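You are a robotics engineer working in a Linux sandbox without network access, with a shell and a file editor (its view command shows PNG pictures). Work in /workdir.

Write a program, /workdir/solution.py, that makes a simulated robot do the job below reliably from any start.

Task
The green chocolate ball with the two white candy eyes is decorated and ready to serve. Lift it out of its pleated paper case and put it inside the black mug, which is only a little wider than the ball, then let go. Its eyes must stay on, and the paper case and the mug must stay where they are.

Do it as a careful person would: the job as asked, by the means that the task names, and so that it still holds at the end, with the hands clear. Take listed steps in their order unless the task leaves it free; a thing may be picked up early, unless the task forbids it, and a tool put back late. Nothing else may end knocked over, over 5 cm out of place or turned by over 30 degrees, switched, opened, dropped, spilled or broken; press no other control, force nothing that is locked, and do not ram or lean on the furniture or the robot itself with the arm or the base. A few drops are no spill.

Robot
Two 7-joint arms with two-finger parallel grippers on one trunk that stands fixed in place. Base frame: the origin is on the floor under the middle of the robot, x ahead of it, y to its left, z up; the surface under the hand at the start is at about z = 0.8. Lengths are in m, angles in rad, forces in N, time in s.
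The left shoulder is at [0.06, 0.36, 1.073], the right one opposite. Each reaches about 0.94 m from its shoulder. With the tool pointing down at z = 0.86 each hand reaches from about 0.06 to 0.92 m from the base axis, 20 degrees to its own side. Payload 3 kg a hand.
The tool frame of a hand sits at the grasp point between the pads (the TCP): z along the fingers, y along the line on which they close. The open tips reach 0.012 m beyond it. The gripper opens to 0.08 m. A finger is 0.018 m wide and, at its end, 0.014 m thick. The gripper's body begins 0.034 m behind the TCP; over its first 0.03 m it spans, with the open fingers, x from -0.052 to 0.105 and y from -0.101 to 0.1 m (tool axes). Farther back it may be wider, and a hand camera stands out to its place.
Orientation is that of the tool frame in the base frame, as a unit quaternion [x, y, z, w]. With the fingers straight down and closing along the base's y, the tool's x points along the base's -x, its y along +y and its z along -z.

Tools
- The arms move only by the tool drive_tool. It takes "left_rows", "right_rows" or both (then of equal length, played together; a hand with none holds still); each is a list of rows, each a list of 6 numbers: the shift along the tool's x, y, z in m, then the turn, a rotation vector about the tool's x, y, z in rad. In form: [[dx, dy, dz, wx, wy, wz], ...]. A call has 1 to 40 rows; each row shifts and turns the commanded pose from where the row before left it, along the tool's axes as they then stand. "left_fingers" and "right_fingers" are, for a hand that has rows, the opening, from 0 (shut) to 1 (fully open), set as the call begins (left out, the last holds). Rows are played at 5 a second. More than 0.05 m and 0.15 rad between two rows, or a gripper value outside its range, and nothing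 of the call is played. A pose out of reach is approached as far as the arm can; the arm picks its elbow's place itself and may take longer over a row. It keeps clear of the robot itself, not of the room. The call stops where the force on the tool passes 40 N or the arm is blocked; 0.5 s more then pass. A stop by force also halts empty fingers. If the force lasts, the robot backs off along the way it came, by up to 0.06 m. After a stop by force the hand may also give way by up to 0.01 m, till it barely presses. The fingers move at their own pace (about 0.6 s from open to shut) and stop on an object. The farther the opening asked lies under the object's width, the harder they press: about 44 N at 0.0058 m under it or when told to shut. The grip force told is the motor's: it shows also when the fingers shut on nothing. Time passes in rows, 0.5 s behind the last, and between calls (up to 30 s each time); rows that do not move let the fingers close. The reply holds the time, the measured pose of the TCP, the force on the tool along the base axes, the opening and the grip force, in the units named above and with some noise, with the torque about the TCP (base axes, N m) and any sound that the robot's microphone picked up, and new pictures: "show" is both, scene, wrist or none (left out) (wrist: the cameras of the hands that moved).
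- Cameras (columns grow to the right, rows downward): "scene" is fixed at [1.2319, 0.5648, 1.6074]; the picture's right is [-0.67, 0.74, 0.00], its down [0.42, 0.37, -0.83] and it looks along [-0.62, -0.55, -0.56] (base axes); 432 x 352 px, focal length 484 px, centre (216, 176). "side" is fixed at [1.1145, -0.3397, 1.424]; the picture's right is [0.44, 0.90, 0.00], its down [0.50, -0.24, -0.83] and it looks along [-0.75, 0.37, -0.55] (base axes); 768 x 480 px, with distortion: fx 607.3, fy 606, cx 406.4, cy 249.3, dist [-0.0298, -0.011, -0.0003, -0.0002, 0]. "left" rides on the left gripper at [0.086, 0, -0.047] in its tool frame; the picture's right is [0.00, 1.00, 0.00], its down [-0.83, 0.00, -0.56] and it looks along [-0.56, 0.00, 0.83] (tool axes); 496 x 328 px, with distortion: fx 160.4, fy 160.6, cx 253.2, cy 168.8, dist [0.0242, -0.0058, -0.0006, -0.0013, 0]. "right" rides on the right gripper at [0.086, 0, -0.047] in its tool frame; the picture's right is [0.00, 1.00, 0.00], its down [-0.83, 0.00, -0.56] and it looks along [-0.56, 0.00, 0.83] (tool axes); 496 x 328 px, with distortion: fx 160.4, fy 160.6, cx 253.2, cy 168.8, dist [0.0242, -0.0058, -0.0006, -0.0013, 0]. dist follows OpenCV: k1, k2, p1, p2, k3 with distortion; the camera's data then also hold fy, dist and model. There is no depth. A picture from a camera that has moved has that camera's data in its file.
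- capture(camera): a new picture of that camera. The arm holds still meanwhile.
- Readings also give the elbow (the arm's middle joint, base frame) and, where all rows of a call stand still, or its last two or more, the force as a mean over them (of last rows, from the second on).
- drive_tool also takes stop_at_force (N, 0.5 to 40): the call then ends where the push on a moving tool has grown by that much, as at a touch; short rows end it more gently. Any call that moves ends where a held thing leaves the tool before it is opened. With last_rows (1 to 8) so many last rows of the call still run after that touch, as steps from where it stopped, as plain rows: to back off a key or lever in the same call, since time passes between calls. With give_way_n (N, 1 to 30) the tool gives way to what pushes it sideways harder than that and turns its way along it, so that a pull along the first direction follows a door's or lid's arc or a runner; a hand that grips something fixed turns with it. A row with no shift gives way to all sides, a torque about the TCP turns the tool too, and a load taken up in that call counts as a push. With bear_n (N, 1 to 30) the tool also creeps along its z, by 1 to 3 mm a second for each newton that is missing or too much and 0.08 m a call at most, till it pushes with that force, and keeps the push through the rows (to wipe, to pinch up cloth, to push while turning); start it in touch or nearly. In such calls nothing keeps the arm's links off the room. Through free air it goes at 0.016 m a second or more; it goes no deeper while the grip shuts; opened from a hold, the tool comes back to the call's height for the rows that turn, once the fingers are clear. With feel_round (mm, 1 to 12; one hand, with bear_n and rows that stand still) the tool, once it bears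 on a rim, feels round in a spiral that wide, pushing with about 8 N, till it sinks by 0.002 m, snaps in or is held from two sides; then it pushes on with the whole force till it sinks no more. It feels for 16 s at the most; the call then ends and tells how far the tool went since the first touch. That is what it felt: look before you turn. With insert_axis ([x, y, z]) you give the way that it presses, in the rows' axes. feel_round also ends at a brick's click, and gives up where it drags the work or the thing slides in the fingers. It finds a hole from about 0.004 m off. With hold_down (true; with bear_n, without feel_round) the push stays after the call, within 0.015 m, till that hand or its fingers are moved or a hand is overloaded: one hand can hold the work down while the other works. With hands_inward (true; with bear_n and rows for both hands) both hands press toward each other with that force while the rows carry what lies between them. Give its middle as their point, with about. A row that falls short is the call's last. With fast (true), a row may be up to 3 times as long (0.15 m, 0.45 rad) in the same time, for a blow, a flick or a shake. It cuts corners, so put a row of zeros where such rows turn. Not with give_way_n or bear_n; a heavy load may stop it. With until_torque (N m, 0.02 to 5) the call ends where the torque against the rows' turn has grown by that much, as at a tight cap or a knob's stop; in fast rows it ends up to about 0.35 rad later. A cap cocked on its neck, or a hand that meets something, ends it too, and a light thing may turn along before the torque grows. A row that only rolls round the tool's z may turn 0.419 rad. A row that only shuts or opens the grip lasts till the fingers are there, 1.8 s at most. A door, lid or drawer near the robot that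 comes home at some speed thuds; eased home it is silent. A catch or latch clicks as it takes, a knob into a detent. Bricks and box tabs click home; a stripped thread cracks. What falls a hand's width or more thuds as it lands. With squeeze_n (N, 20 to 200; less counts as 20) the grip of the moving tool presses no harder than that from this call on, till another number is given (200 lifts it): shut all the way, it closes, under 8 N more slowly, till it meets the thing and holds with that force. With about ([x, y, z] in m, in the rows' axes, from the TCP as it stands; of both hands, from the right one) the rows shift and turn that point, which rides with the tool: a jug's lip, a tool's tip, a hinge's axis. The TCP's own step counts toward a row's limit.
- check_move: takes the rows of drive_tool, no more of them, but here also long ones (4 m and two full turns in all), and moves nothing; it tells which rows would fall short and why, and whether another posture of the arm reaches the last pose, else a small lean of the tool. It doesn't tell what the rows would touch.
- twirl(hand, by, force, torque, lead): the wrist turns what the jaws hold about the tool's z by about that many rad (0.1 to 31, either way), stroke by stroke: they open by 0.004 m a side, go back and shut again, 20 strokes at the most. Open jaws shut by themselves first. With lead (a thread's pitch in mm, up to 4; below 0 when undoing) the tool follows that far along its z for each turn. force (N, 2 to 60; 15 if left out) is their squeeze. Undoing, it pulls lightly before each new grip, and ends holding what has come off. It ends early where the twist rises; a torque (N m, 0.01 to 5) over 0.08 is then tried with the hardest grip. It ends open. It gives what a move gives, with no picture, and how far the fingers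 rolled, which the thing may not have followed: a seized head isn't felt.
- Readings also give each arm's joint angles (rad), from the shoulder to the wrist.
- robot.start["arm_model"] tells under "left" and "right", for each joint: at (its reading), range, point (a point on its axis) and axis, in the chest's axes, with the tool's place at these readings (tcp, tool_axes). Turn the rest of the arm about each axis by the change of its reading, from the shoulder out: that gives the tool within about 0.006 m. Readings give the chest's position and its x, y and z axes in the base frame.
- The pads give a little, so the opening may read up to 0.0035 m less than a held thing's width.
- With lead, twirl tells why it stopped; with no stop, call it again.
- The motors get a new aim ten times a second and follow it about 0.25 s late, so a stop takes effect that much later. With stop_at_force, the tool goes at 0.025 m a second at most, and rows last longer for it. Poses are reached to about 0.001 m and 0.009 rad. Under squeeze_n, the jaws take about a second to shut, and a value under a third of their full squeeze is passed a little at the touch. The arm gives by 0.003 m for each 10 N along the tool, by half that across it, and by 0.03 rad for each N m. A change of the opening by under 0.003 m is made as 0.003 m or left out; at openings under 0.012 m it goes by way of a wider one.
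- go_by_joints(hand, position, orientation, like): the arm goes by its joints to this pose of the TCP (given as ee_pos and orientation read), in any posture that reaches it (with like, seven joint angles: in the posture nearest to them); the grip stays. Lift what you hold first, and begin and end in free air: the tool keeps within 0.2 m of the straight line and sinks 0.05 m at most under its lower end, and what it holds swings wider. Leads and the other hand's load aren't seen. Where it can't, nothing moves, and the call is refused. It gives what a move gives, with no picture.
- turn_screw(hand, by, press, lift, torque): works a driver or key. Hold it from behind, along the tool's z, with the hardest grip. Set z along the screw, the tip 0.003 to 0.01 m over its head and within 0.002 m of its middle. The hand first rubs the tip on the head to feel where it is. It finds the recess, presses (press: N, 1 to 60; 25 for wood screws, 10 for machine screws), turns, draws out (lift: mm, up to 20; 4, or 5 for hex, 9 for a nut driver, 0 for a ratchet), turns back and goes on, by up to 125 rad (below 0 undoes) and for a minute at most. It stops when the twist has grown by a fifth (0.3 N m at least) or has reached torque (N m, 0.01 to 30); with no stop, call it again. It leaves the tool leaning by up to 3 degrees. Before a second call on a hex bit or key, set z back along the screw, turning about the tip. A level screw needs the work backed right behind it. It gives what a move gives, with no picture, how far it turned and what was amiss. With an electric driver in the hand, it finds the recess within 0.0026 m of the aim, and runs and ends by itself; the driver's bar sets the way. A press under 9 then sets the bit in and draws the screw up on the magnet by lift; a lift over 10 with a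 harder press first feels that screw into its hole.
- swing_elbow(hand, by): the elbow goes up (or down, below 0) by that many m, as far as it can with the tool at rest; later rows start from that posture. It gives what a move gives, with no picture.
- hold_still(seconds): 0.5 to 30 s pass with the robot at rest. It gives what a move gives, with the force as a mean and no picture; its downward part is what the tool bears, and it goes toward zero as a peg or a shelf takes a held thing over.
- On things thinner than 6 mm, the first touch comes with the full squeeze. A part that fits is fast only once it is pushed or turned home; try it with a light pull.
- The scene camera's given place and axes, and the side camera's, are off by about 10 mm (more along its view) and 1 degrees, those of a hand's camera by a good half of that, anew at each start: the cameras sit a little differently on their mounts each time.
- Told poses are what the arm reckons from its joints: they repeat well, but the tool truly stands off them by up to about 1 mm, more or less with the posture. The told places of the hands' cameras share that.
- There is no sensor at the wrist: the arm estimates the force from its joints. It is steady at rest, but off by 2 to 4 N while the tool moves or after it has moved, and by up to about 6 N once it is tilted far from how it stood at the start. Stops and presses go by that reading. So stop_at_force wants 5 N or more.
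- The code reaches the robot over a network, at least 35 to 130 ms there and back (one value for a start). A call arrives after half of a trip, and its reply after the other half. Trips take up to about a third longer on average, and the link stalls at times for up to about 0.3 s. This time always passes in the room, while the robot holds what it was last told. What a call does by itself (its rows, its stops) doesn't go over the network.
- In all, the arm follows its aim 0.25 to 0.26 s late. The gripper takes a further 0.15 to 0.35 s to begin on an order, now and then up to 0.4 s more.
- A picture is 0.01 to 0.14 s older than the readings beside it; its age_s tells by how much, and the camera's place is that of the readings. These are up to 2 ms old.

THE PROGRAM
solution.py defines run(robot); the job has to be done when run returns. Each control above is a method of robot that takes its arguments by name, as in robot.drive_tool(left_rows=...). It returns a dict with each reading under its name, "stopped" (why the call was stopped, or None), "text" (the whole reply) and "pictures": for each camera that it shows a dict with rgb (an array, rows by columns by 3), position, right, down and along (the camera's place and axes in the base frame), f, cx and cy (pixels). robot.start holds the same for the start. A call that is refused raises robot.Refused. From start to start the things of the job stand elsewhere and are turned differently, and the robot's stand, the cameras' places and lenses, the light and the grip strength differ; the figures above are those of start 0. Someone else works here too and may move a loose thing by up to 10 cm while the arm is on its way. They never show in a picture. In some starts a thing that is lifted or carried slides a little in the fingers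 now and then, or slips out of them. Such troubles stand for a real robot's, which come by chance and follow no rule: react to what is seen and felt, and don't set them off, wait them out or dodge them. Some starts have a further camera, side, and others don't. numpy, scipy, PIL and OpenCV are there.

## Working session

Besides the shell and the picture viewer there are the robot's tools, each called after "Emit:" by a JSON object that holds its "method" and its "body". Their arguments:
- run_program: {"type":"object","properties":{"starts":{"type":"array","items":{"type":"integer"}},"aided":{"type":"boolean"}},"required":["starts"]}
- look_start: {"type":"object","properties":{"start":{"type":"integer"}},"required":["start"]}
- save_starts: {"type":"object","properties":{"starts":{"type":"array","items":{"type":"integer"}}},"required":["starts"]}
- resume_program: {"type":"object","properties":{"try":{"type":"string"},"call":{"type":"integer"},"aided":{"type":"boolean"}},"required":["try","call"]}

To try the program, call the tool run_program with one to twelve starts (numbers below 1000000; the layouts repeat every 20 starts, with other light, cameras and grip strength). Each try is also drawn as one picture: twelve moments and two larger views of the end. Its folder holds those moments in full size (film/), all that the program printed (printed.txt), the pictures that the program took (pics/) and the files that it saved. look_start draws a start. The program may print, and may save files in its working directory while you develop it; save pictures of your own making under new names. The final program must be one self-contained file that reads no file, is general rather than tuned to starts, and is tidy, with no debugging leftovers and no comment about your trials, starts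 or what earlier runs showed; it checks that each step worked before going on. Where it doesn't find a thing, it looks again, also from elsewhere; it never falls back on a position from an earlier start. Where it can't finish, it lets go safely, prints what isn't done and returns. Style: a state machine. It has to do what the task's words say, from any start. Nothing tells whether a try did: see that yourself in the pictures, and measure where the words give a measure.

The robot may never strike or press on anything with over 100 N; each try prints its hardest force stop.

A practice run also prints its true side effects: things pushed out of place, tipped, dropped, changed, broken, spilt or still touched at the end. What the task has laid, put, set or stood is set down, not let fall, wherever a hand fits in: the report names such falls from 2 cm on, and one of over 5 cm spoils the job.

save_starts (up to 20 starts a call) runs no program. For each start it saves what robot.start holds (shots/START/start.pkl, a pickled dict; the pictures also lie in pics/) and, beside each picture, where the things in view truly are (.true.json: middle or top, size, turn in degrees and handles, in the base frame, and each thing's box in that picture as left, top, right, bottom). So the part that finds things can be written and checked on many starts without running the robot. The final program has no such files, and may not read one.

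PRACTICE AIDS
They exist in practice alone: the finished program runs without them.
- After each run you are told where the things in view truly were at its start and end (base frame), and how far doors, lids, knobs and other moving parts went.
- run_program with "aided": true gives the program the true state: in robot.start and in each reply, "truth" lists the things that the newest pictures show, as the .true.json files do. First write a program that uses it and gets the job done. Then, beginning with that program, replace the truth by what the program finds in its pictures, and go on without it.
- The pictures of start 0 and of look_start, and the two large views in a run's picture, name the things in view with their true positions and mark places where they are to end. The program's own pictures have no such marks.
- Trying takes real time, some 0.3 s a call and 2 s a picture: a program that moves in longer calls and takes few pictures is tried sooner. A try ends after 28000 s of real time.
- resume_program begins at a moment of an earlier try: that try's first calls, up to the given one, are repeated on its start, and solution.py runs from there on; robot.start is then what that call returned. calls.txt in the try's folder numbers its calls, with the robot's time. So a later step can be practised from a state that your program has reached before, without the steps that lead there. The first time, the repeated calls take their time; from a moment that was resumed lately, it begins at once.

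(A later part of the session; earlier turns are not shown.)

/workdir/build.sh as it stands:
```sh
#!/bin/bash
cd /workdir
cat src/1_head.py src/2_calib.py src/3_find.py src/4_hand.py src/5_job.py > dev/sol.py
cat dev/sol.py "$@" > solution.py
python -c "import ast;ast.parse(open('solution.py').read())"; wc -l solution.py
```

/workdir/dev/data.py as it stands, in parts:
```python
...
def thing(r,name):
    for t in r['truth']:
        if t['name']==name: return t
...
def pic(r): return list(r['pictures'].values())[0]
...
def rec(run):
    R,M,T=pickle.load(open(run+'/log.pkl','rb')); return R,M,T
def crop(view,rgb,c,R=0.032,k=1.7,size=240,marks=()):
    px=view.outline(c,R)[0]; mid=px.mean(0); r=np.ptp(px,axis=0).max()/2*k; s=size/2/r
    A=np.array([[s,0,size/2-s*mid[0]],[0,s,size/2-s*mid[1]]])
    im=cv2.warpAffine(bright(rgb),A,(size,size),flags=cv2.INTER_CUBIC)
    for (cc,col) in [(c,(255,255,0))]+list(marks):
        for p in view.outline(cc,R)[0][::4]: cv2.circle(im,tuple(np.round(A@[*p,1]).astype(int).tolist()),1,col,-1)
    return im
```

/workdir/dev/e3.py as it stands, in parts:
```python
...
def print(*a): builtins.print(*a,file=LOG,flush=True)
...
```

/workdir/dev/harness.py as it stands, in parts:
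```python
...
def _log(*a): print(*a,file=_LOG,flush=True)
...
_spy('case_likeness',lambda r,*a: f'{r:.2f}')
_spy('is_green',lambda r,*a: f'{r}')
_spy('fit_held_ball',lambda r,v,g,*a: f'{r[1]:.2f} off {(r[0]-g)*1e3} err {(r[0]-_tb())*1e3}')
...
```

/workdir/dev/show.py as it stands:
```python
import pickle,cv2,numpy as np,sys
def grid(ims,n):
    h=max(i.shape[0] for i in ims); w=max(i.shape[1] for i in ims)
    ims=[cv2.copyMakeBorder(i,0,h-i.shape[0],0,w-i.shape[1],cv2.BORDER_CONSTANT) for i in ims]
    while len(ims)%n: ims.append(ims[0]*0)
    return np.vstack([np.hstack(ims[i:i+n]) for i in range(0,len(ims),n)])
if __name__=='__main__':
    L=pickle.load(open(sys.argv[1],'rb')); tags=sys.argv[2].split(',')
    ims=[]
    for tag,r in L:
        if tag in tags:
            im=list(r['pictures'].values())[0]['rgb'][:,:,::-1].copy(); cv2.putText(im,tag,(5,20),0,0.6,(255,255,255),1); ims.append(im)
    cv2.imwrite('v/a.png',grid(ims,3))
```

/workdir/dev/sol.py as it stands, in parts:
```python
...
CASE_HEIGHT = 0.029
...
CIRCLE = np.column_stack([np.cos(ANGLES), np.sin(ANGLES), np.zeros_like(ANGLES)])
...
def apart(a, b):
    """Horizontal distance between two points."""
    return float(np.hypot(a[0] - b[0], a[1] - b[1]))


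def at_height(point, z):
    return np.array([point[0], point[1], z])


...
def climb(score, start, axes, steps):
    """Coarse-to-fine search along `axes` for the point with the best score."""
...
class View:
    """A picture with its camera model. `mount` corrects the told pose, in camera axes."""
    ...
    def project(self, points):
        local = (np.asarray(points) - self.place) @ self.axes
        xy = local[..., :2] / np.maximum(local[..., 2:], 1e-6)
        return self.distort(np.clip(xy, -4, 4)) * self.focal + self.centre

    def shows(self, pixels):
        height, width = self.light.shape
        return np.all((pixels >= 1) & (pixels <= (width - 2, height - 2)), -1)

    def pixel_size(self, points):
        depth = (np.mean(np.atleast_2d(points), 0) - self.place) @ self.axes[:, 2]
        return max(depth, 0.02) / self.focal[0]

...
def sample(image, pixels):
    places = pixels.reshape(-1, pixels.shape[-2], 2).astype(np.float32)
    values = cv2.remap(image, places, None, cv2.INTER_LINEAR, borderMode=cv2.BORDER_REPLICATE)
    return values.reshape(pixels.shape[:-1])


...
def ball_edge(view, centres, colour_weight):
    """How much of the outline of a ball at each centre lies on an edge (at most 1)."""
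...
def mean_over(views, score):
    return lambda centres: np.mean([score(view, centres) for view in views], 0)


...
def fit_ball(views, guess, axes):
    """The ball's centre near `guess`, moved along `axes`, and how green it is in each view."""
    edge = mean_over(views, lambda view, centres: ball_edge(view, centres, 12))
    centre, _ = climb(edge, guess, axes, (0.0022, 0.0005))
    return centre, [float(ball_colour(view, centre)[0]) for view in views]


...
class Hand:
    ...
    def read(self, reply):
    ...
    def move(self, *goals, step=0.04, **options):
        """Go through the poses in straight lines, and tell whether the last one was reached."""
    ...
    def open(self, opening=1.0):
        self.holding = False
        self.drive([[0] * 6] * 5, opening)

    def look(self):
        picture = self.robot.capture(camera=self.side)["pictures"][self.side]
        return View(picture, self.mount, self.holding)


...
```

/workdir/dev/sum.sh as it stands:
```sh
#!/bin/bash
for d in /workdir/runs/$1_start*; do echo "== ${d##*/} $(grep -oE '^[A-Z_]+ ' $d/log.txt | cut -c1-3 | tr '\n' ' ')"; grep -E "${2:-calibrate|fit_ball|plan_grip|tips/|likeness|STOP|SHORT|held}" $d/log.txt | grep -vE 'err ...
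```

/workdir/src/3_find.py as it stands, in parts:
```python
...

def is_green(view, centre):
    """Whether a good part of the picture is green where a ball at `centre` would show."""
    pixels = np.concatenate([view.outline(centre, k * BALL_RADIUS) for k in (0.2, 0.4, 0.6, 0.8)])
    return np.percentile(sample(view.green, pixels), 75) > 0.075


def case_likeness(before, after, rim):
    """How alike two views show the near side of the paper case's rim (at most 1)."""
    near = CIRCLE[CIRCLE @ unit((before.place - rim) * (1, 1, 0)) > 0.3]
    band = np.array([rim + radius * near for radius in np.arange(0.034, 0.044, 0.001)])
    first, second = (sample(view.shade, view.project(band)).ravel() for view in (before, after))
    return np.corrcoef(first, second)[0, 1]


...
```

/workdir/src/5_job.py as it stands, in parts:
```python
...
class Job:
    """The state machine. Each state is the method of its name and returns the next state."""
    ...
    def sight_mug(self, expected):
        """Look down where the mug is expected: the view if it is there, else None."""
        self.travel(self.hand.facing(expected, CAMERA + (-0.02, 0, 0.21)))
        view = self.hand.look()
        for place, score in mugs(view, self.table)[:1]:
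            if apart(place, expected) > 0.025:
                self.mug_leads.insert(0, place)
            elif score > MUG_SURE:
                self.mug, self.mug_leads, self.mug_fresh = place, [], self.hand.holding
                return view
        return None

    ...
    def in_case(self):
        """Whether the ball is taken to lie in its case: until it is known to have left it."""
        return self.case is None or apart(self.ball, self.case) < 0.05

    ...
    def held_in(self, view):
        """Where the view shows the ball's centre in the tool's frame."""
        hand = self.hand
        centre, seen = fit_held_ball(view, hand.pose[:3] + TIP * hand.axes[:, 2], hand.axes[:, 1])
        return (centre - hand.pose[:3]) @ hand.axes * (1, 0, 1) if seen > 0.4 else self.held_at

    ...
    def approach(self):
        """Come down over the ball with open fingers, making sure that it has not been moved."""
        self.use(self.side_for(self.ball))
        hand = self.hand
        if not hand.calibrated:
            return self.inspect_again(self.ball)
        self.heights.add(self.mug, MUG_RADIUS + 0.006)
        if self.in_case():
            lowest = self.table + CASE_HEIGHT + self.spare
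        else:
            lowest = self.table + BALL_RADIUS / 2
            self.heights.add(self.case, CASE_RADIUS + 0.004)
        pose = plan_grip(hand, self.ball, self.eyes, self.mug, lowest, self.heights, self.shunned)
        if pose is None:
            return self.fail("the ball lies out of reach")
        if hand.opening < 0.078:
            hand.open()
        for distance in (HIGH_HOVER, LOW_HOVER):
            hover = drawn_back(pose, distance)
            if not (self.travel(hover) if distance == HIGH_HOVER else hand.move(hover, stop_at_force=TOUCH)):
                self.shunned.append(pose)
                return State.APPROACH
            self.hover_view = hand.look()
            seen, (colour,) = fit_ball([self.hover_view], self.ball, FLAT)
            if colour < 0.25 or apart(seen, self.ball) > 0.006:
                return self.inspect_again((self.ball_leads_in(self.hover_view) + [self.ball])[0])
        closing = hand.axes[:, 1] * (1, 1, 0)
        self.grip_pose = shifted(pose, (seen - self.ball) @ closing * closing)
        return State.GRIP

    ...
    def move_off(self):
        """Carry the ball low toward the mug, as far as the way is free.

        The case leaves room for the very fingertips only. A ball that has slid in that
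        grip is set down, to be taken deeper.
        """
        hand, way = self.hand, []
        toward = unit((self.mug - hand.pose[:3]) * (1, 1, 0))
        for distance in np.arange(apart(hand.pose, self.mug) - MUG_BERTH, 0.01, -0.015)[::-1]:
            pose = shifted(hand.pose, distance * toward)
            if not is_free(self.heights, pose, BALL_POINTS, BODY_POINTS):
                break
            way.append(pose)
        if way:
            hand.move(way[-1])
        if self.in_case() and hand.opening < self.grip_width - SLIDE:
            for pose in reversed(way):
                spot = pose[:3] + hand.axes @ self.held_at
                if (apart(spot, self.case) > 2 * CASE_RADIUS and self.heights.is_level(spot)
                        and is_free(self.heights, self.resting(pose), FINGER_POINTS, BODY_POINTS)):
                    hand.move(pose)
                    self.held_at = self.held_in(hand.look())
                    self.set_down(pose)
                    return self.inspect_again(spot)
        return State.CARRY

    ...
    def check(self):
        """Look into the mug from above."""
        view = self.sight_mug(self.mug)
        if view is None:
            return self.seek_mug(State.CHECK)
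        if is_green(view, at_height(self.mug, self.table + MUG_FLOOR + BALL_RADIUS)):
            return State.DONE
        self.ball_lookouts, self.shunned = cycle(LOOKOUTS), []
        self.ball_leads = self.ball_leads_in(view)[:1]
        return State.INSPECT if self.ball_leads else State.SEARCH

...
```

```bash
cd /workdir; python - <<'E'
def sub(path, old, new):
    s=open(path).read(); assert s.count(old)==1,(path,old,s.count(old)); open(path,'w').write(s.replace(old,new))
F,J='src/3_find.py','src/5_job.py'
sub(F,'''def is_green(view, centre):
    """Whether a good part of the picture is green where a ball at `centre` would show."""''','''def is_dark_green(view, centre):
    """Whether the picture is dark and green where a ball at `centre` would show."""''')
sub(F,"return np.percentile(sample(view.green, pixels), 75) > 0.075","return np.percentile(sample(view.green, pixels), 75) > 0.3 * np.median(sample(view.light, pixels))")
sub(J,"if is_green(","if is_dark_green(")
sub(J,'''        view = self.hand.look()
        self.held_at = self.held_in(view)
        if self.in_case():
            self.case = at_height(self.ball, self.table + CASE_HEIGHT)
            if case_likeness(self.hover_view, view, self.case) < 0.45 and self.spare < 0.008:''','''        if self.in_case():
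            self.case = at_height(self.ball, self.table + CASE_HEIGHT)
            if case_likeness(self.hover_view, self.hand.look(), self.case) < 0.45 and self.spare < 0.008:''')
sub(J,'''            hand.move(way[-1])
        if self.in_case()''','''            hand.move(way[-1])
        self.held_at = self.held_in(hand.look())
        if self.in_case()''')
sub(J,'''                    hand.move(pose)
                    self.held_at = self.held_in(hand.look())
''','''                    hand.move(pose)
''')
E
sed -i "s/_spy('is_green'/_spy('is_dark_green'/" dev/harness.py
cat > dev/moved.py <<'E'


# ======== development: act as if the mug or the ball had been moved after it was measured
_approach=Job.approach; _MV={}
def _ap(self):
    if not _MV:
        rng=np.random.default_rng(int(self.hand.robot.start['pictures']['left']['rgb'].sum()))
        a=rng.uniform(0,2*np.pi); d=rng.choice([0.01,0.025,0.05,0.1])*np.array([np.cos(a),np.sin(a),0])
        _MV['k']=k=rng.choice(['mug','ball'])
        _log('   INJECT moved',k,d*1e3)
        if k=='mug': self.mug=self.mug+d
        else:
            self.ball=self.ball+d; self.home=self.home+d; self.heights.columns=self.heights.columns+d; self.heights.middle=self.heights.middle+d
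            for v in self.first_views: v.place=v.place+d
    return _approach(self)
Job.approach=_ap
E
./build.sh dev/harness.py dev/moved.py
```

```text
1170 solution.py
```

Emit:
{"method": "run_program", "body": {"starts": [62,63,64,65,66,67,68,69], "aided": true}}

```text
start 62: the program ran to its end; ended at 502 s after 236 calls; force stops 0; side effects: brush was pushed out of place; melt bowl was pushed out of place; picture: runs/013_start62/film.png
truly, at the start (base frame, m): chocolate bomb with eyes middle [0.811, 0.053, 0.833], turned -90.0 degrees; mug middle [0.528, 0.006, 0.847], turned 113.0 degrees; round piping nozzle middle [0.672, -0.394, 0.814], turned -4.0 degrees; short flameless candle middle [0.848, -0.188, 0.875], turned -50.0 degrees; grass piping nozzle middle [0.751, -0.394, 0.814], turned -177.0 degrees; round-tip piping bag middle [0.669, -0.488, 0.82]; grass-tip piping bag middle [0.752, -0.488, 0.821]
truly, at the end (base frame, m): chocolate bomb with eyes middle [0.803, 0.056, 0.833], turned -95.0 degrees; mug middle [0.528, 0.006, 0.847], turned 113.0 degrees; bat stopper middle [0.959, 0.003, 0.934], turned -95.0 degrees; right eye of the bomb middle [0.804, 0.047, 0.866], turned -121.0 degrees; left eye of the bomb middle [0.798, 0.063, 0.866], turned -84.0 degrees; skull stopper middle [0.956, -0.122, 0.945], turned -108.0 degrees; small bowl middle [0.876, 0.035, 0.82], turned -51.0 degrees; potion bottle middle [0.959, 0.003, 0.858], turned -95.0 degrees; paper case of the bomb with eyes middle [0.801, 0.053, 0.815], turned -78.0 degrees; raven stopper middle [1.057, -0.065, 0.954], turned -98.0 degrees; tall flameless candle middle [1.009, 0.115, 0.895], turned -90.0 degrees; string lights middle [0.911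, 0.078, 0.81]; short flameless candle middle [0.848, -0.188, 0.875], turned -50.0 degrees; potion bottle middle [0.956, -0.122, 0.864], turned -108.0 degrees; food brush middle [0.927, -0.044, 0.804], turned -92.0 degrees; lace cloth middle [0.937, 0.08, 0.8], its own corners [[0.638, 0.48, 0.8], [0.638, -0.32, 0.8], [1.235, -0.32, 0.8], [1.235, 0.48, 0.8]], 100% lying open
Not done: the ball could not be gripped and held.

start 63: the program ran to its end; ended at 62 s after 37 calls; force stops 0; side effects: none; picture: runs/013_start63/film.png
truly, at the start (base frame, m): chocolate bomb with eyes middle [0.762, 0.053, 0.833], turned -90.0 degrees; mug middle [0.413, 0.022, 0.847], turned -42.0 degrees; short flameless candle middle [0.798, -0.188, 0.875], turned -50.0 degrees; skull stopper middle [0.906, -0.122, 0.945], turned -108.0 degrees; skeleton hand ornament middle [0.748, 0.217, 0.821], turned -90.0 degrees; round piping nozzle middle [0.622, -0.394, 0.814], turned -4.0 degrees
truly, at the end (base frame, m): chocolate bomb with eyes middle [0.4, 0.034, 0.839], turned -72.0 degrees; mug middle [0.413, 0.022, 0.847], turned -42.0 degrees; right eye of the bomb middle [0.404, 0.025, 0.872], turned -98.0 degrees; left eye of the bomb middle [0.392, 0.038, 0.872], turned -61.0 degrees; paper case of the bomb with eyes middle [0.764, 0.051, 0.815], turned -70.0 degrees; short flameless candle middle [0.798, -0.188, 0.875], turned -50.0 degrees; small bowl middle [0.817, -0.006, 0.82], turned -90.0 degrees; food brush middle [0.833, 0.02, 0.842], turned -111.0 degrees
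The ball is in the mug.

start 64: the program ran to its end; ended at 108 s after 61 calls; force stops 0; side effects: none; picture: runs/013_start64/film.png
truly, at the start (base frame, m): chocolate bomb with eyes middle [0.811, 0.053, 0.833], turned -90.0 degrees; mug middle [0.552, -0.179, 0.847], turned -118.0 degrees; left eye of the bomb middle [0.805, 0.06, 0.866], turned -79.0 degrees; skeleton hand ornament middle [0.798, 0.218, 0.821], turned -90.0 degrees; right eye of the bomb middle [0.813, 0.044, 0.866], turned -116.0 degrees; round piping nozzle middle [0.672, -0.394, 0.814], turned -4.0 degrees; paper case of the bomb with eyes middle [0.812, 0.05, 0.815], turned -70.0 degrees; round-tip piping bag middle [0.669, -0.488, 0.82]; grass piping nozzle middle [0.751, -0.394, 0.814], turned -177.0 degrees; food brush middle [0.883, 0.02, 0.842], turned -111.0 degrees
truly, at the end (base frame, m): chocolate bomb with eyes middle [0.558, -0.162, 0.839], turned -107.0 degrees; mug middle [0.551, -0.178, 0.847], turned -118.0 degrees; right eye of the bomb middle [0.538, -0.158, 0.866], turned -117.0 degrees; left eye of the bomb middle [0.536, -0.142, 0.857], turned -108.0 degrees; short flameless candle middle [0.848, -0.188, 0.875], turned -50.0 degrees; round piping nozzle middle [0.672, -0.394, 0.814], turned -4.0 degrees; grass piping nozzle middle [0.751, -0.394, 0.814], turned -177.0 degrees; round-tip piping bag middle [0.669, -0.488, 0.82]; skull stopper middle [0.956, -0.122, 0.945], turned -108.0 degrees; grass-tip piping bag middle [0.752, -0.488, 0.821]; small bowl middle [0.867, -0.006, 0.82], turned -90.0 degrees; paper case of the bomb with eyes middle [0.812, 0.052, 0.815], turned -70.0 degrees; food brush middle [0.883, 0.02, 0.842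], turned -111.0 degrees; eye dish middle [0.855, -0.41, 0.807], turned -90.0 degrees; potion bottle middle [0.956, -0.122, 0.864], turned -108.0 degrees; bat stopper middle [0.959, 0.003, 0.934], turned -95.0 degrees
The ball is in the mug.

start 65: the program ran to its end; ended at 59 s after 35 calls; force stops 0; side effects: none; picture: runs/013_start65/film.png
truly, at the start (base frame, m): chocolate bomb with eyes middle [0.762, 0.053, 0.833], turned -90.0 degrees; mug middle [0.388, 0.019, 0.847], turned 20.0 degrees; skeleton hand ornament middle [0.748, 0.217, 0.821], turned -90.0 degrees; short flameless candle middle [0.798, -0.188, 0.875], turned -50.0 degrees; left eye of the bomb middle [0.756, 0.059, 0.866], turned -79.0 degrees; right eye of the bomb middle [0.763, 0.043, 0.866], turned -116.0 degrees; round piping nozzle middle [0.622, -0.394, 0.814], turned -4.0 degrees
truly, at the end (base frame, m): chocolate bomb with eyes middle [0.371, 0.012, 0.839], turned -54.0 degrees; mug middle [0.388, 0.019, 0.847], turned 20.0 degrees; right eye of the bomb middle [0.378, 0.005, 0.872], turned -80.0 degrees; left eye of the bomb middle [0.362, 0.014, 0.872], turned -43.0 degrees; paper case of the bomb with eyes middle [0.762, 0.049, 0.815], turned -70.0 degrees
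The ball is in the mug.

start 66: the program ran to its end; ended at 146 s after 79 calls; force stops 0; side effects: none; picture: runs/013_start66/film.png
truly, at the start (base frame, m): chocolate bomb with eyes middle [0.811, 0.103, 0.833], turned -90.0 degrees; mug middle [0.584, -0.15, 0.847], turned -77.0 degrees; round piping nozzle middle [0.672, -0.344, 0.814], turned -4.0 degrees; skeleton hand ornament middle [0.798, 0.268, 0.821], turned -90.0 degrees; short flameless candle middle [0.848, -0.138, 0.875], turned -50.0 degrees; grass piping nozzle middle [0.751, -0.344, 0.814], turned -177.0 degrees; left eye of the bomb middle [0.805, 0.11, 0.866], turned -79.0 degrees; round-tip piping bag middle [0.669, -0.438, 0.82]; right eye of the bomb middle [0.813, 0.094, 0.866], turned -116.0 degrees; grass-tip piping bag middle [0.752, -0.438, 0.821]
truly, at the end (base frame, m): chocolate bomb with eyes middle [0.579, -0.132, 0.839], turned -67.0 degrees; mug middle [0.584, -0.151, 0.847], turned -78.0 degrees; left eye of the bomb middle [0.591, -0.146, 0.868], turned -50.0 degrees; right eye of the bomb middle [0.601, -0.152, 0.855], turned -106.0 degrees; short flameless candle middle [0.848, -0.138, 0.875], turned -50.0 degrees; round piping nozzle middle [0.672, -0.344, 0.814], turned -4.0 degrees; grass piping nozzle middle [0.751, -0.344, 0.814], turned -177.0 degrees; round-tip piping bag middle [0.669, -0.438, 0.82]; skull stopper middle [0.956, -0.072, 0.945], turned -108.0 degrees; candy eye middle [0.851, -0.34, 0.806], turned -170.0 degrees; grass-tip piping bag middle [0.752, -0.438, 0.821]; candy eye middle [0.866, -0.332, 0.806], turned -180.0 degrees; eye dish middle [0.855, -0.36, 0.807], turned -90.0 degrees; small bowl middle [0.867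, 0.044, 0.82], turned -90.0 degrees; potion bottle middle [0.956, -0.072, 0.864], turned -108.0 degrees; food brush middle [0.883, 0.07, 0.842], turned -111.0 degrees
The ball is in the mug.

start 67: the program ran to its end; ended at 120 s after 66 calls; force stops 0; side effects: none; picture: runs/013_start67/film.png
truly, at the start (base frame, m): chocolate bomb with eyes middle [0.761, 0.053, 0.833], turned -90.0 degrees; mug middle [0.416, -0.251, 0.847], turned -111.0 degrees; round piping nozzle middle [0.622, -0.394, 0.814], turned -4.0 degrees; left eye of the bomb middle [0.755, 0.06, 0.866], turned -79.0 degrees; round-tip piping bag middle [0.619, -0.488, 0.82]; right eye of the bomb middle [0.763, 0.044, 0.866], turned -116.0 degrees; grass piping nozzle middle [0.701, -0.394, 0.814], turned -177.0 degrees; grass-tip piping bag middle [0.702, -0.488, 0.821]; short flameless candle middle [0.798, -0.188, 0.875], turned -50.0 degrees; skeleton hand ornament middle [0.748, 0.218, 0.821], turned -90.0 degrees; paper case of the bomb with eyes middle [0.762, 0.05, 0.815], turned -70.0 degrees; bat stopper middle [0.909, 0.003, 0.934], turned -95.0 degrees; eye dish middle [0.805, -0.41, 0.807], turned -90.0 degrees; food brush middle [0.833, 0.02, 0.842], turned -111.0 degrees
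truly, at the end (base frame, m): chocolate bomb with eyes middle [0.423, -0.233, 0.839], turned -108.0 degrees; mug middle [0.416, -0.251, 0.847], turned -111.0 degrees; right eye of the bomb middle [0.422, -0.243, 0.872], turned -134.0 degrees; left eye of the bomb middle [0.419, -0.225, 0.872], turned -97.0 degrees; round piping nozzle middle [0.622, -0.394, 0.814], turned -4.0 degrees; round-tip piping bag middle [0.619, -0.488, 0.82]; grass piping nozzle middle [0.701, -0.394, 0.814], turned -177.0 degrees; grass-tip piping bag middle [0.702, -0.488, 0.821]; short flameless candle middle [0.798, -0.188, 0.875], turned -50.0 degrees; eye dish middle [0.805, -0.41, 0.807], turned -90.0 degrees
truly, parts that move: right table drawer slides from 0 (shut) to 360 (open) mm: 0 at the start, 0 to 0 on the way, 0 at the end
The ball is in the mug.

start 68: the program ran to its end; ended at 122 s after 67 calls; force stops 0; side effects: none; picture: runs/013_start68/film.png
truly, at the start (base frame, m): chocolate bomb with eyes middle [0.711, 0.003, 0.833], turned -90.0 degrees; mug middle [0.326, -0.05, 0.847], turned -68.0 degrees; short flameless candle middle [0.748, -0.238, 0.875], turned -50.0 degrees; skeleton hand ornament middle [0.698, 0.168, 0.821], turned -90.0 degrees; skull stopper middle [0.856, -0.172, 0.945], turned -108.0 degrees; left eye of the bomb middle [0.705, 0.01, 0.866], turned -79.0 degrees; round piping nozzle middle [0.572, -0.444, 0.814], turned -4.0 degrees; right eye of the bomb middle [0.713, -0.006, 0.866], turned -116.0 degrees; grass piping nozzle middle [0.651, -0.444, 0.814], turned -177.0 degrees
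truly, at the end (base frame, m): chocolate bomb with eyes middle [0.32, -0.035, 0.839], turned -119.0 degrees; mug middle [0.326, -0.05, 0.847], turned -68.0 degrees; right eye of the bomb middle [0.32, -0.059, 0.815], turned -95.0 degrees; left eye of the bomb middle [0.334, -0.049, 0.811], turned -124.0 degrees; round-tip piping bag middle [0.569, -0.538, 0.82]; paper case of the bomb with eyes middle [0.712, 0.0, 0.815], turned -70.0 degrees
The ball is in the mug.

start 69: the program ran to its end; ended at 328 s after 179 calls; force stops 0; side effects: none; picture: runs/013_start69/film.png
truly, at the start (base frame, m): chocolate bomb with eyes middle [0.711, 0.053, 0.833], turned -90.0 degrees; mug middle [0.317, -0.247, 0.847], turned -100.0 degrees; left eye of the bomb middle [0.705, 0.06, 0.866], turned -79.0 degrees; right eye of the bomb middle [0.713, 0.044, 0.866], turned -116.0 degrees; bat stopper middle [0.859, 0.003, 0.934], turned -95.0 degrees; food brush middle [0.783, 0.02, 0.842], turned -111.0 degrees; skull stopper middle [0.856, -0.122, 0.945], turned -108.0 degrees; paper case of the bomb with eyes middle [0.712, 0.05, 0.815], turned -70.0 degrees; round piping nozzle middle [0.572, -0.394, 0.814], turned -4.0 degrees; tall flameless candle middle [0.909, 0.115, 0.895], turned -90.0 degrees; skeleton hand ornament middle [0.698, 0.218, 0.821], turned -90.0 degrees; small bowl middle [0.767, -0.006, 0.82], turned -90.0 degrees; string lights middle [0.811, 0.078, 0.81]; potion bottle middle [0.859, 0.003, 0.858], turned -95.0 degrees; grass piping nozzle middle [0.651, -0.394, 0.814], turned -177.0 degrees; raven stopper middle [0.957, -0.065, 0.954], turned -98.0 degrees
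truly, at the end (base frame, m): chocolate bomb with eyes middle [0.711, 0.053, 0.833], turned -90.0 degrees; mug middle [0.317, -0.247, 0.847], turned -100.0 degrees; bat stopper middle [0.859, 0.003, 0.934], turned -95.0 degrees; right eye of the bomb middle [0.713, 0.044, 0.866], turned -116.0 degrees; left eye of the bomb middle [0.705, 0.06, 0.866], turned -79.0 degrees; skull stopper middle [0.856, -0.122, 0.945], turned -108.0 degrees; food brush middle [0.783, 0.02, 0.842], turned -111.0 degrees; small bowl middle [0.767, -0.006, 0.82], turned -90.0 degrees; potion bottle middle [0.859, 0.003, 0.858], turned -95.0 degrees; paper case of the bomb with eyes middle [0.712, 0.05, 0.815], turned -70.0 degrees; raven stopper middle [0.957, -0.065, 0.954], turned -98.0 degrees; tall flameless candle middle [0.909, 0.115, 0.895], turned -90.0 degrees; string lights middle [0.811, 0.078, 0.81]; short flameless candle middle [0.748, -0.188, 0.875], turned -50.0 degrees; potion bottle middle [0.856, -0.122, 0.864], turned -108.0 degrees; lace cloth middle [0.836, 0.08, 0.8], its own corners [[0.538, 0.48, 0.8], [0.538, -0.32, 0.8], [1.135, -0.32, 0.8], [1.135, 0.48, 0.8]], 100% lying open
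Not done: the ball could not be gripped and held.
```

```bash
cd /workdir; dev/sum.sh 013 "INJECT|STOP|SHORT" 260 | sed -E 's/the held thing left the tool; the commanded pose is now the measured one/OUT/g; s/the force on the tool changed[^|]*/FORCE/g' | cut -c1-330; echo; head -48 runs/013_start62/log.txt | cut -c1-150; echo; head -32 runs/013_start69/log.txt | cut -c1-150
```

```text
== 013_start62 SEA INS FIN APP INS APP INS APP INS APP INS APP APP GRI INS APP INS APP GRI INS APP INS APP INS APP INS APP INS APP INS APP INS APP INS APP INS APP INS APP INS GIV END 
INJECT moved ball [-48.3 -13. 0. ]|SHORT [794.6 -25.7 958.7] [ 1.9 -2.7 -4.1 -7.2 0.4 -8. ]|STOP stopped in row 6 (left hand): FORCE
== 013_start63 SEA INS FIN APP GRI LIF MOV CAR FIN FIN CAR LOW REL CHE END 
INJECT moved mug [ 0.6 -50. 0. ]|
== 013_start64 SEA INS FIN APP GRI LIF MOV INS APP GRI LIF MOV CAR FIN FIN FIN CAR LOW REL CHE END 
INJECT moved mug [ 85.8 -51.3 0. ]|
== 013_start65 SEA INS FIN APP GRI LIF MOV CAR FIN CAR LOW REL CHE END 
INJECT moved mug [-24.6 -4.7 0. ]|
== 013_start66 SEA INS FIN APP GRI LIF REC CHE FIN CHE INS APP GRI LIF REC CHE SEA INS APP GRI LIF MOV CAR LOW REL CHE END 
INJECT moved mug [-21.5 12.8 0. ]|STOP stopped in row 6 (left hand): OUT None 44.9|STOP stopped in row 5 (left hand): OUT 
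== 013_start67 SEA INS FIN APP INS APP GRI LIF MOV REC CHE INS APP GRI LIF MOV CAR LOW REL CHE END 
INJECT moved ball [ 9.1 -23.3 0. ]|STOP stopped in row 12 (left hand): OUT None 68.2|STOP stopped in row 5 (left hand): FORCE
== 013_start68 SEA INS FIN APP INS APP GRI LIF MOV REC CHE INS APP GRI LIF MOV CAR LOW REL CHE END 
INJECT moved ball [18.5 16.8 0. ]|STOP stopped in row 1 (left hand): OUT None 69.7|
== 013_start69 SEA INS FIN APP INS APP INS APP INS APP INS APP APP APP INS APP INS APP INS APP INS APP GRI INS APP APP INS APP INS APP APP APP APP INS GIV END 
INJECT moved ball [-49.3 8.3 0. ]|SHORT [757.9 -1.1 976.6] [ -8.7 5.4 72.1 -1441.9 181.8 -88.4]|SHORT [749.4 -26.3 977.1] [ -0.3 30.3 71.4 -1133.4 120.8 -267.2]|SHORT [763.5 0.2 848.5] [-1.7 2.4 8.6 0.1 -6.1 -1. ]|SHORT [ 622.8 -87.7 1112.6] [ 76.5 71. -43.6 -

SEARCH t=0  
    mugs 0.68@[532.   -9.2]e[-3.4  2.3]
INSPECT t=4 left [ 419.4    0.1 1169.9] open 0.0801 
    calibrate [  4.7   1.1 -14.   -7.6 -10.8  -5.6] table 0.7991
    fit_ball [867.3  -5.3 840.2] err [ 56.3 -58.3   7.2] col [86.7 56.5 76.1 85.9 84.3]
    find_eyes 0 []
    fit_ball [812.9  50.8 832.8] err [ 1.9 -2.2 -0.2] col [74.7 63.3 65.  70.7 65.1]
    find_eyes 2 [-6.1  7.1 32.7 -0.3 -9.3 32.7]
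    fit_ball [813.4  50.8 831.6] err [ 2.4 -2.2 -1.4] col [74.  63.6 65.1 70.8 64.2]
FIND_MUG t=19 left [ 836.8    4.4 1047.1] open 0.0801 
    mugs 1.06@[537.   -9.7]e[1.6 1.8] 0.47@[799.   -7.8]e[263.6   3.7]
   INJECT moved ball [-48.3 -13.    0. ]
APPROACH t=27 left [ 583.3  -48.8 1057.2] open 0.0801 
    plan_grip left off [ 0.  -0.  11.5] turn -0.60 lean -0.00 0.00
    fit_ball [772.2  45.4 831.6] err [-38.8  -7.6  -1.4] col [2.6]
INSPECT t=30 left [765.7  36.2 974.6] open 0.0801 
    fit_ball [867.5  -4.8 837.9] err [ 56.5 -57.8   4.9] col [86.  55.4 76.8 85.2 83. ]
    find_eyes 0 []
APPROACH t=46 left [ 842.     5.8 1046.5] open 0.0801 
INSPECT t=54 right [ 349.5 -549.5 1200.1] open 0.0801 
    calibrate [ 9.   1.9  2.8  2.9 -8.4 -5.4] table 0.8003
    fit_ball [868.7  -5.4 836.2] err [ 57.7 -58.4   3.2] col [83.6 80.5 82.9 56.1 84. ]
    find_eyes 1 [-23.8 -23.7  -5.1]
    fit_ball [868.2  -4.4 832.8] err [ 57.2 -57.4  -0.2] col [83.6 77.8 83.4 50.6 80.3]
APPROACH t=71 right [ 846.    19.6 1045.6] open 0.0801 
    plan_grip right off [-7.9 -3.5 14.4] turn 0.00 lean 0.49 0.22
    fit_ball [861.1  -6.1 832.8] err [ 50.1 -59.1  -0.2] col [64.4]
INSPECT t=80 right [798.8 -34.3 959.2] open 0.0801 
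    fit_ball [867.   -5.3 836.4] err [ 56.  -58.3   3.4] col [87.4 59.4 75.6 87.4 81.1]
    find_eyes 0 []
    fit_ball [867.5  -5.8 832.8] err [ 56.5 -58.8  -0.2] col [89.6 59.7 76.2 86.8 82.4]
APPROACH t=101 left [ 850.    12.  1048.1] open 0.0801 
    plan_grip right off [-8.6 -1.  14.4] turn -0.30 lean 0.54 0.06
    fit_ball [859.9  -5.3 832.8] err [ 48.9 -58.3  -0.2] col [62.5]
INSPECT t=115 right [792.3 -15.  957.1] open 0.0801 
    fit_ball [866.5  -5.  836.6] err [ 55.5 -58.    3.6] col [88.  58.8 75.9 86.2 82.3]
    find_eyes 0 []
    fit_ball [867.5  -6.  832.8] err [ 56.5 -59.   -0.2] col [89.4 60.2 76.3 86.4 84.3]
APPROACH t=137 left [ 850.     6.1 1047.5] open 0.0801 
    plan_grip right off [-8.3 -2.2 14.4] turn -0.15 lean 0.52 0.14
   SHORT [794.6 -25.7 958.7] [ 1.9 -2.7 -4.1 -7.2  0.4 -8. ]
APPROACH t=150 right [796.5 -28.4 954.6] open 0.0801 
    plan_grip right off [-8.6 -1.  14.4] turn 2.85 lean 0.54 0.07
    fit_ball [864.3  -5.5 832.8] err [ 53.3 -58.5  -0.2] col [69.2]
    fit_ball [870.2  -5.  832.8] err [ 59.2 -58.   -0.2] col [60.3]
GRIP t=161 right [831.9 -10.8 892. ] open 0.0801 
INSPECT t=173 right [792.5 -15.  958. ] open 0.0796 
    fit_ball [876.   33.1 837.7] err [ 74.  -22.9   4.7] col [83.6 80.7 86.9 29.4 81.6]

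SEARCH t=0  
    mugs 1.25@[ 316.  -226.9]e[-4.3  1.4]
INSPECT t=4 left [ 419.5    0.5 1169.8] open 0.0799 
    calibrate [-3.3  1.1  6.5  4.3 -0.2 -1.5] table 0.7996
    fit_ball [766.3  -4.6 838.4] err [ 55.3 -57.6   5.4] col [87.2 53.1 74.3 83.7 70.3]
    find_eyes 0 []
    fit_ball [711.9  52.7 833.8] err [ 0.9 -0.3  0.8] col [78.2 63.2 63.7 70.3 60.7]
    find_eyes 2 [-6.1  7.1 32.7 -0.3 -9.3 32.7]
    fit_ball [711.4  52.7 832.1] err [ 0.4 -0.3 -0.9] col [77.4 63.  65.1 70.8 61.4]
FIND_MUG t=19 left [ 748.3    9.2 1047.6] open 0.0799 
    mugs 1.34@[ 321.5 -228.8]e[ 1.2 -0.6]
   INJECT moved ball [-49.3   8.3   0. ]
APPROACH t=27 left [ 341.1 -286.4 1057.9] open 0.0799 
    plan_grip left off [ 0.2 -0.7 12. ] turn -0.90 lean -0.01 0.06
    fit_ball [663.8  67.7 832.1] err [-47.2  14.7  -0.9] col [-6.8]
INSPECT t=31 left [664.6  52.5 972.1] open 0.0799 
    fit_ball [765.6  -3.5 839.9] err [ 54.6 -56.5   6.9] col [81.2 49.8 73.3 83.4 73.8]
    find_eyes 0 []
APPROACH t=48 left [ 738.7    1.2 1047.7] open 0.0799 
    plan_grip left off [-1.2 -0.3  7.8] turn -0.00 lean 0.15 0.03
    fit_ball [763.4  -3.  839.9] err [ 52.4 -56.    6.9] col [76.5]
    fit_ball [757.5  -1.1 839.9] err [ 46.5 -54.1   6.9] col [45.9]
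INSPECT t=60 left [756.6  -4.9 899.5] open 0.0799 
    fit_ball [766.2  -3.5 839.9] err [ 55.2 -56.5   6.9] col [83.5 51.5 71.5 82.7 75.4]
    find_eyes 0 []
APPROACH t=76 left [ 740.     3.  1047.6] open 0.0799 
    plan_grip left off [-0.4  0.1  7. ] turn 0.30 lean 0.06 -0.01
    fit_ball [757.9  -3.5 839.9] err [ 46.9 -56.5   6.9] col [77.7]
INSPECT t=85 left [757.7  -1.8 975.9] open 0.0799 
    fit_ball [767.   -3.4 838.4] err [ 56.  -56.4   5.4] col [79.9 47.8 72.1 82.4 77.7]
    find_eyes 0 []
APPROACH t=100 left [ 739.8    3.3 1047.9] open 0.0799 
```

```bash
cd /workdir/dev; cat > t20.py <<'E'
from data import *
from sol import *
out=[]
for run in sorted(glob.glob('/workdir/runs/00[789]_start*')+glob.glob('/workdir/runs/01[23]_start*')):
    if not os.path.exists(run+'/log.pkl'): continue
    R,M,T=rec(run)
    ins=[r for s,r in R if s=='INSPECT']
    for i in range(0,min(len(ins)-4,25),5):
        grp=ins[i:i+5]; side=list(grp[0]['pictures'])[0]
        if not M[side].any(): continue
        views=[View(pic(r),M[side]) for r in grp]
        for name in ('chocolate bomb with eyes','small bowl'):
            ts=[thing(r,name) for r in grp]; ts=[t for t in ts if t]
            if len(ts)<4: continue
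            c=np.array(ts[-1]['centre']); 
            if c[2]<0.8 or (name!='small bowl' and c[2]>0.836): continue
            if apart(c,views[3].place)>0.2: continue
            c[2]=T+0.032
            rough,_=climb(mean_over(views,ball_colour),c,np.eye(3),(0.004,))
            centre,col=fit_ball(views,rough,np.eye(3))
            e12=np.array([ball_edge(v,centre,12)[0] for v in views]); e0=np.array([ball_edge(v,centre,0)[0] for v in views])
            out.append((run[-11:],i//5,name[:5],centre[2]-T-0.032,np.array(col),e12,e0))
pickle.dump(out,open('/tmp/shape.pkl','wb'))
for nm in ('choco','small'):
    o=[x for x in out if x[2]==nm]; print(nm,len(o))
    for lab,f in (('dz',lambda x:x[3]*1e3),('e12',lambda x:x[5].mean()*100),('e12min',lambda x:x[5].min()*100),('e0',lambda x:x[6].mean()*100),('colmin',lambda x:x[4].min()*100)):
        v=np.sort([f(x) for x in o]); print('  ',lab,v[:5],np.median(v).round(1),v[-5:])
E
python t20.py
```

```text
choco 74
   dz [-2.4 -2.2 -2.1 -1.7 -1.5] 1.0 [2.8 2.9 3.  4.  4.4]
   e12 [76.7 79.7 81.3 81.7 82.7] 89.0 [95.3 95.9 96.3 96.9 98.7]
   e12min [37.1 69.7 70.8 73.6 74.5] 83.7 [91.  93.5 94.2 96.1 98.1]
   e0 [50.6 54.3 54.5 55.1 55.3] 60.6 [87.8 90.6 93.  93.4 94.3]
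   colmin [21.1 39.5 44.4 46.4 47.2] 59.5 [73.  73.4 77.5 83.9 86.4]
small 63
   dz [-2.9 -1.5 -0.7  2.   2.6] 6.8 [ 8.8  8.9  9.3 11.8 12.3]
   e12 [77.6 80.5 81.1 82.  82.3] 84.9 [87.2 87.3 87.6 88.9 91.5]
   e12min [59.2 60.6 60.6 62.6 66.9] 73.6 [79.5 82.4 82.8 85.6 86.4]
   e0 [41.2 41.4 42.6 42.8 43.4] 51.1 [57.2 58.6 59.8 60.1 60.3]
   colmin [27.3 31.1 38.8 45.  45.8] 51.9 [59.3 59.6 62.3 71.3 72.9]
```

```bash
cd /workdir/dev; cat > t21.py <<'E'
from data import *
from sol import *
rows=[]
for run,k in (('012_start47',0),('013_start69',0),('009_start56',3),('009_start53',2)):
    R,M,T=rec('/workdir/runs/'+run)
    grp=[r for s,r in R if s=='INSPECT'][5*k:5*k+5]; side=list(grp[0]['pictures'])[0]
    views=[View(pic(r),M[side]) for r in grp]; row=[]
    for name in ('chocolate bomb with eyes','small bowl'):
        ts=[thing(r,name) for r in grp]; ts=[t for t in ts if t]
        c=np.array(ts[-1]['centre']); c[2]=T+0.032
        row+=[crop(v,pic(r)['rgb'],c,k=1.8,size=150) for v,r in zip(views,grp)]
    rows.append(np.hstack(row))
print(ts[-1])
cv2.imwrite('/workdir/v/bowl.png',np.vstack(rows))
E
python t21.py
```

```text
{'name': 'small bowl', 'centre': [0.867, -0.006, 0.82], 'size': [0.081, 0.081, 0.039], 'yaw': -90.0, 'tilt': 0, 'foot_top_z': [0.8, 0.839]}
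```

View /workdir/v/bowl.png

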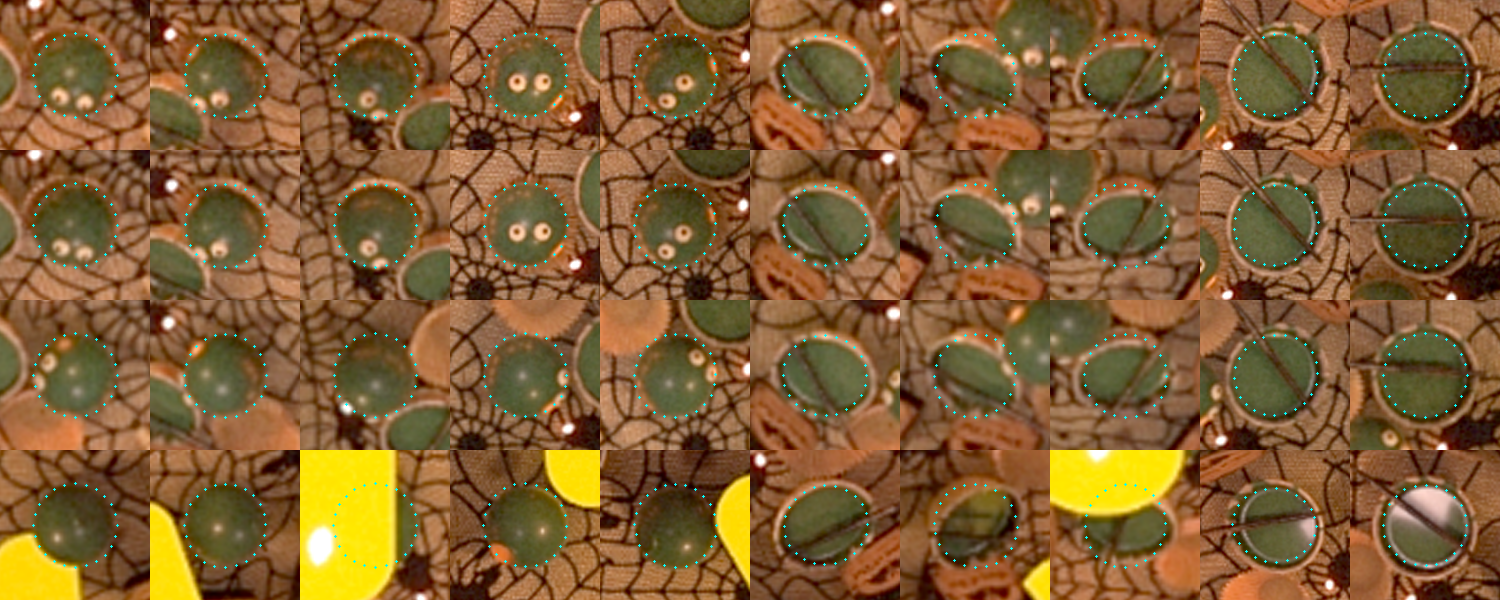

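```bash
cd /workdir/dev; cat > t22.py <<'E'
from data import *
from sol import *
def rim_edge(view,inner,outer,w):
    step = sample(view.shade, outer) - sample(view.shade, inner)
    fade = sample(view.green, inner) - sample(view.green, outer)
    return (np.tanh(3 * np.maximum(step, -0.5 * step) + w * fade)*view.shows(outer)).mean(1)
def disc(view,cs,r,w):
    band = max(1.1 * view.pixel_size(cs), 0.0007); cs=np.atleast_2d(cs)
    return rim_edge(view,*(view.project(cs[:,None]+(r+k*band)*CIRCLE) for k in (-1,1)),w)
out=[]
for run in sorted(glob.glob('/workdir/runs/00[789]_start*')+glob.glob('/workdir/runs/01[23]_start*')):
    if not os.path.exists(run+'/log.pkl'): continue
    R,M,T=rec(run)
    ins=[r for s,r in R if s=='INSPECT']
    for i in range(0,min(len(ins)-4,25),5):
        grp=ins[i:i+5]; side=list(grp[0]['pictures'])[0]
        if not M[side].any(): continue
        views=[View(pic(r),M[side]) for r in grp]
        for name in ('chocolate bomb with eyes','small bowl'):
            ts=[thing(r,name) for r in grp]; ts=[t for t in ts if t]
            if len(ts)<4: continue
            c=np.array(ts[-1]['centre']); 
            if c[2]<0.8 or (name!='small bowl' and c[2]>0.836): continue
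            if apart(c,views[3].place)>0.2: continue
            c[2]=T+0.032
            rough,_=climb(mean_over(views,ball_colour),c,np.eye(3),(0.004,))
            centre,col=fit_ball(views,rough,np.eye(3))
            s=np.mean([ball_edge(v,centre,12)[0] for v in views]); s0=np.mean([ball_edge(v,centre,0)[0] for v in views])
            d=[climb(mean_over(views,lambda v,cs:disc(v,cs,r,12)),centre,np.eye(3),(0.0022,0.0005))[1] for r in (0.033,0.035,0.037)]
            d0=[climb(mean_over(views,lambda v,cs:disc(v,cs,r,0)),centre,np.eye(3),(0.0022,0.0005))[1] for r in (0.033,0.035,0.037)]
            out.append((run[-11:],i//5,name[:5],s,d,s0,d0))
for nm in ('choco','small'):
    o=[x for x in out if x[2]==nm]; print(nm,len(o))
    for k in range(3):
      for lab,f in ((f's-d{k}',lambda x:(x[3]-x[4][k])*100),(f's0-d0{k}',lambda x:(x[5]-x[6][k])*100)):
        v=np.sort([f(x) for x in o]); print('  ',lab,v[:5],np.median(v).round(1),v[-5:])
E
time python t22.py
```

```text
choco 74
   s-d0 [2.9 3.3 3.8 4.  4.1] 5.7 [ 7.4  8.4  8.8 10.1 10.1]
   s0-d00 [-2.6 -2.3 -2.2 -2.  -1.1] 2.6 [ 8.9  9.7  9.7 13.3 14.5]
   s-d1 [8.3 9.1 9.2 9.5 9.5] 17.0 [21.1 21.2 21.4 21.5 21.8]
   s0-d01 [-0.6 -0.2  0.1  0.1  0.3] 4.0 [22.1 23.9 24.4 24.8 26.7]
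   s-d2 [12.  12.7 13.3 14.5 14.8] 25.0 [32.6 33.8 34.3 34.8 35.4]
   s0-d02 [-1.2 -0.9 -0.9 -0.8 -0.4] 3.9 [27.8 34.3 35.3 35.9 36.8]
small 63
   s-d0 [-9.9 -8.9 -8.9 -8.6 -8.5] -6.7 [-4.8 -4.5 -4.5 -3.8 -3.4]
   s0-d00 [-26.9 -26.8 -26.7 -26.  -25.7] -21.4 [-14.1 -12.9 -11.5 -11.3 -10.5]
   s-d1 [-10.3  -9.5  -8.5  -8.5  -8.5] -7.0 [-5.1 -4.8 -4.4 -4.  -3.7]
   s0-d01 [-41.5 -40.3 -38.6 -38.3 -38.2] -31.3 [-24.9 -24.7 -24.4 -24.  -23.1]
   s-d2 [-8.5 -7.5 -7.3 -7.1 -7. ] -5.2 [-2.7 -2.5 -2.1 -2.1 -2. ]
   s0-d02 [-41.5 -39.9 -39.5 -38.5 -37.9] -33.7 [-27.1 -26.7 -26.  -25.  -24.6]
real	1m45.780s
user	1m45.057s
sys	0m0.624s
```

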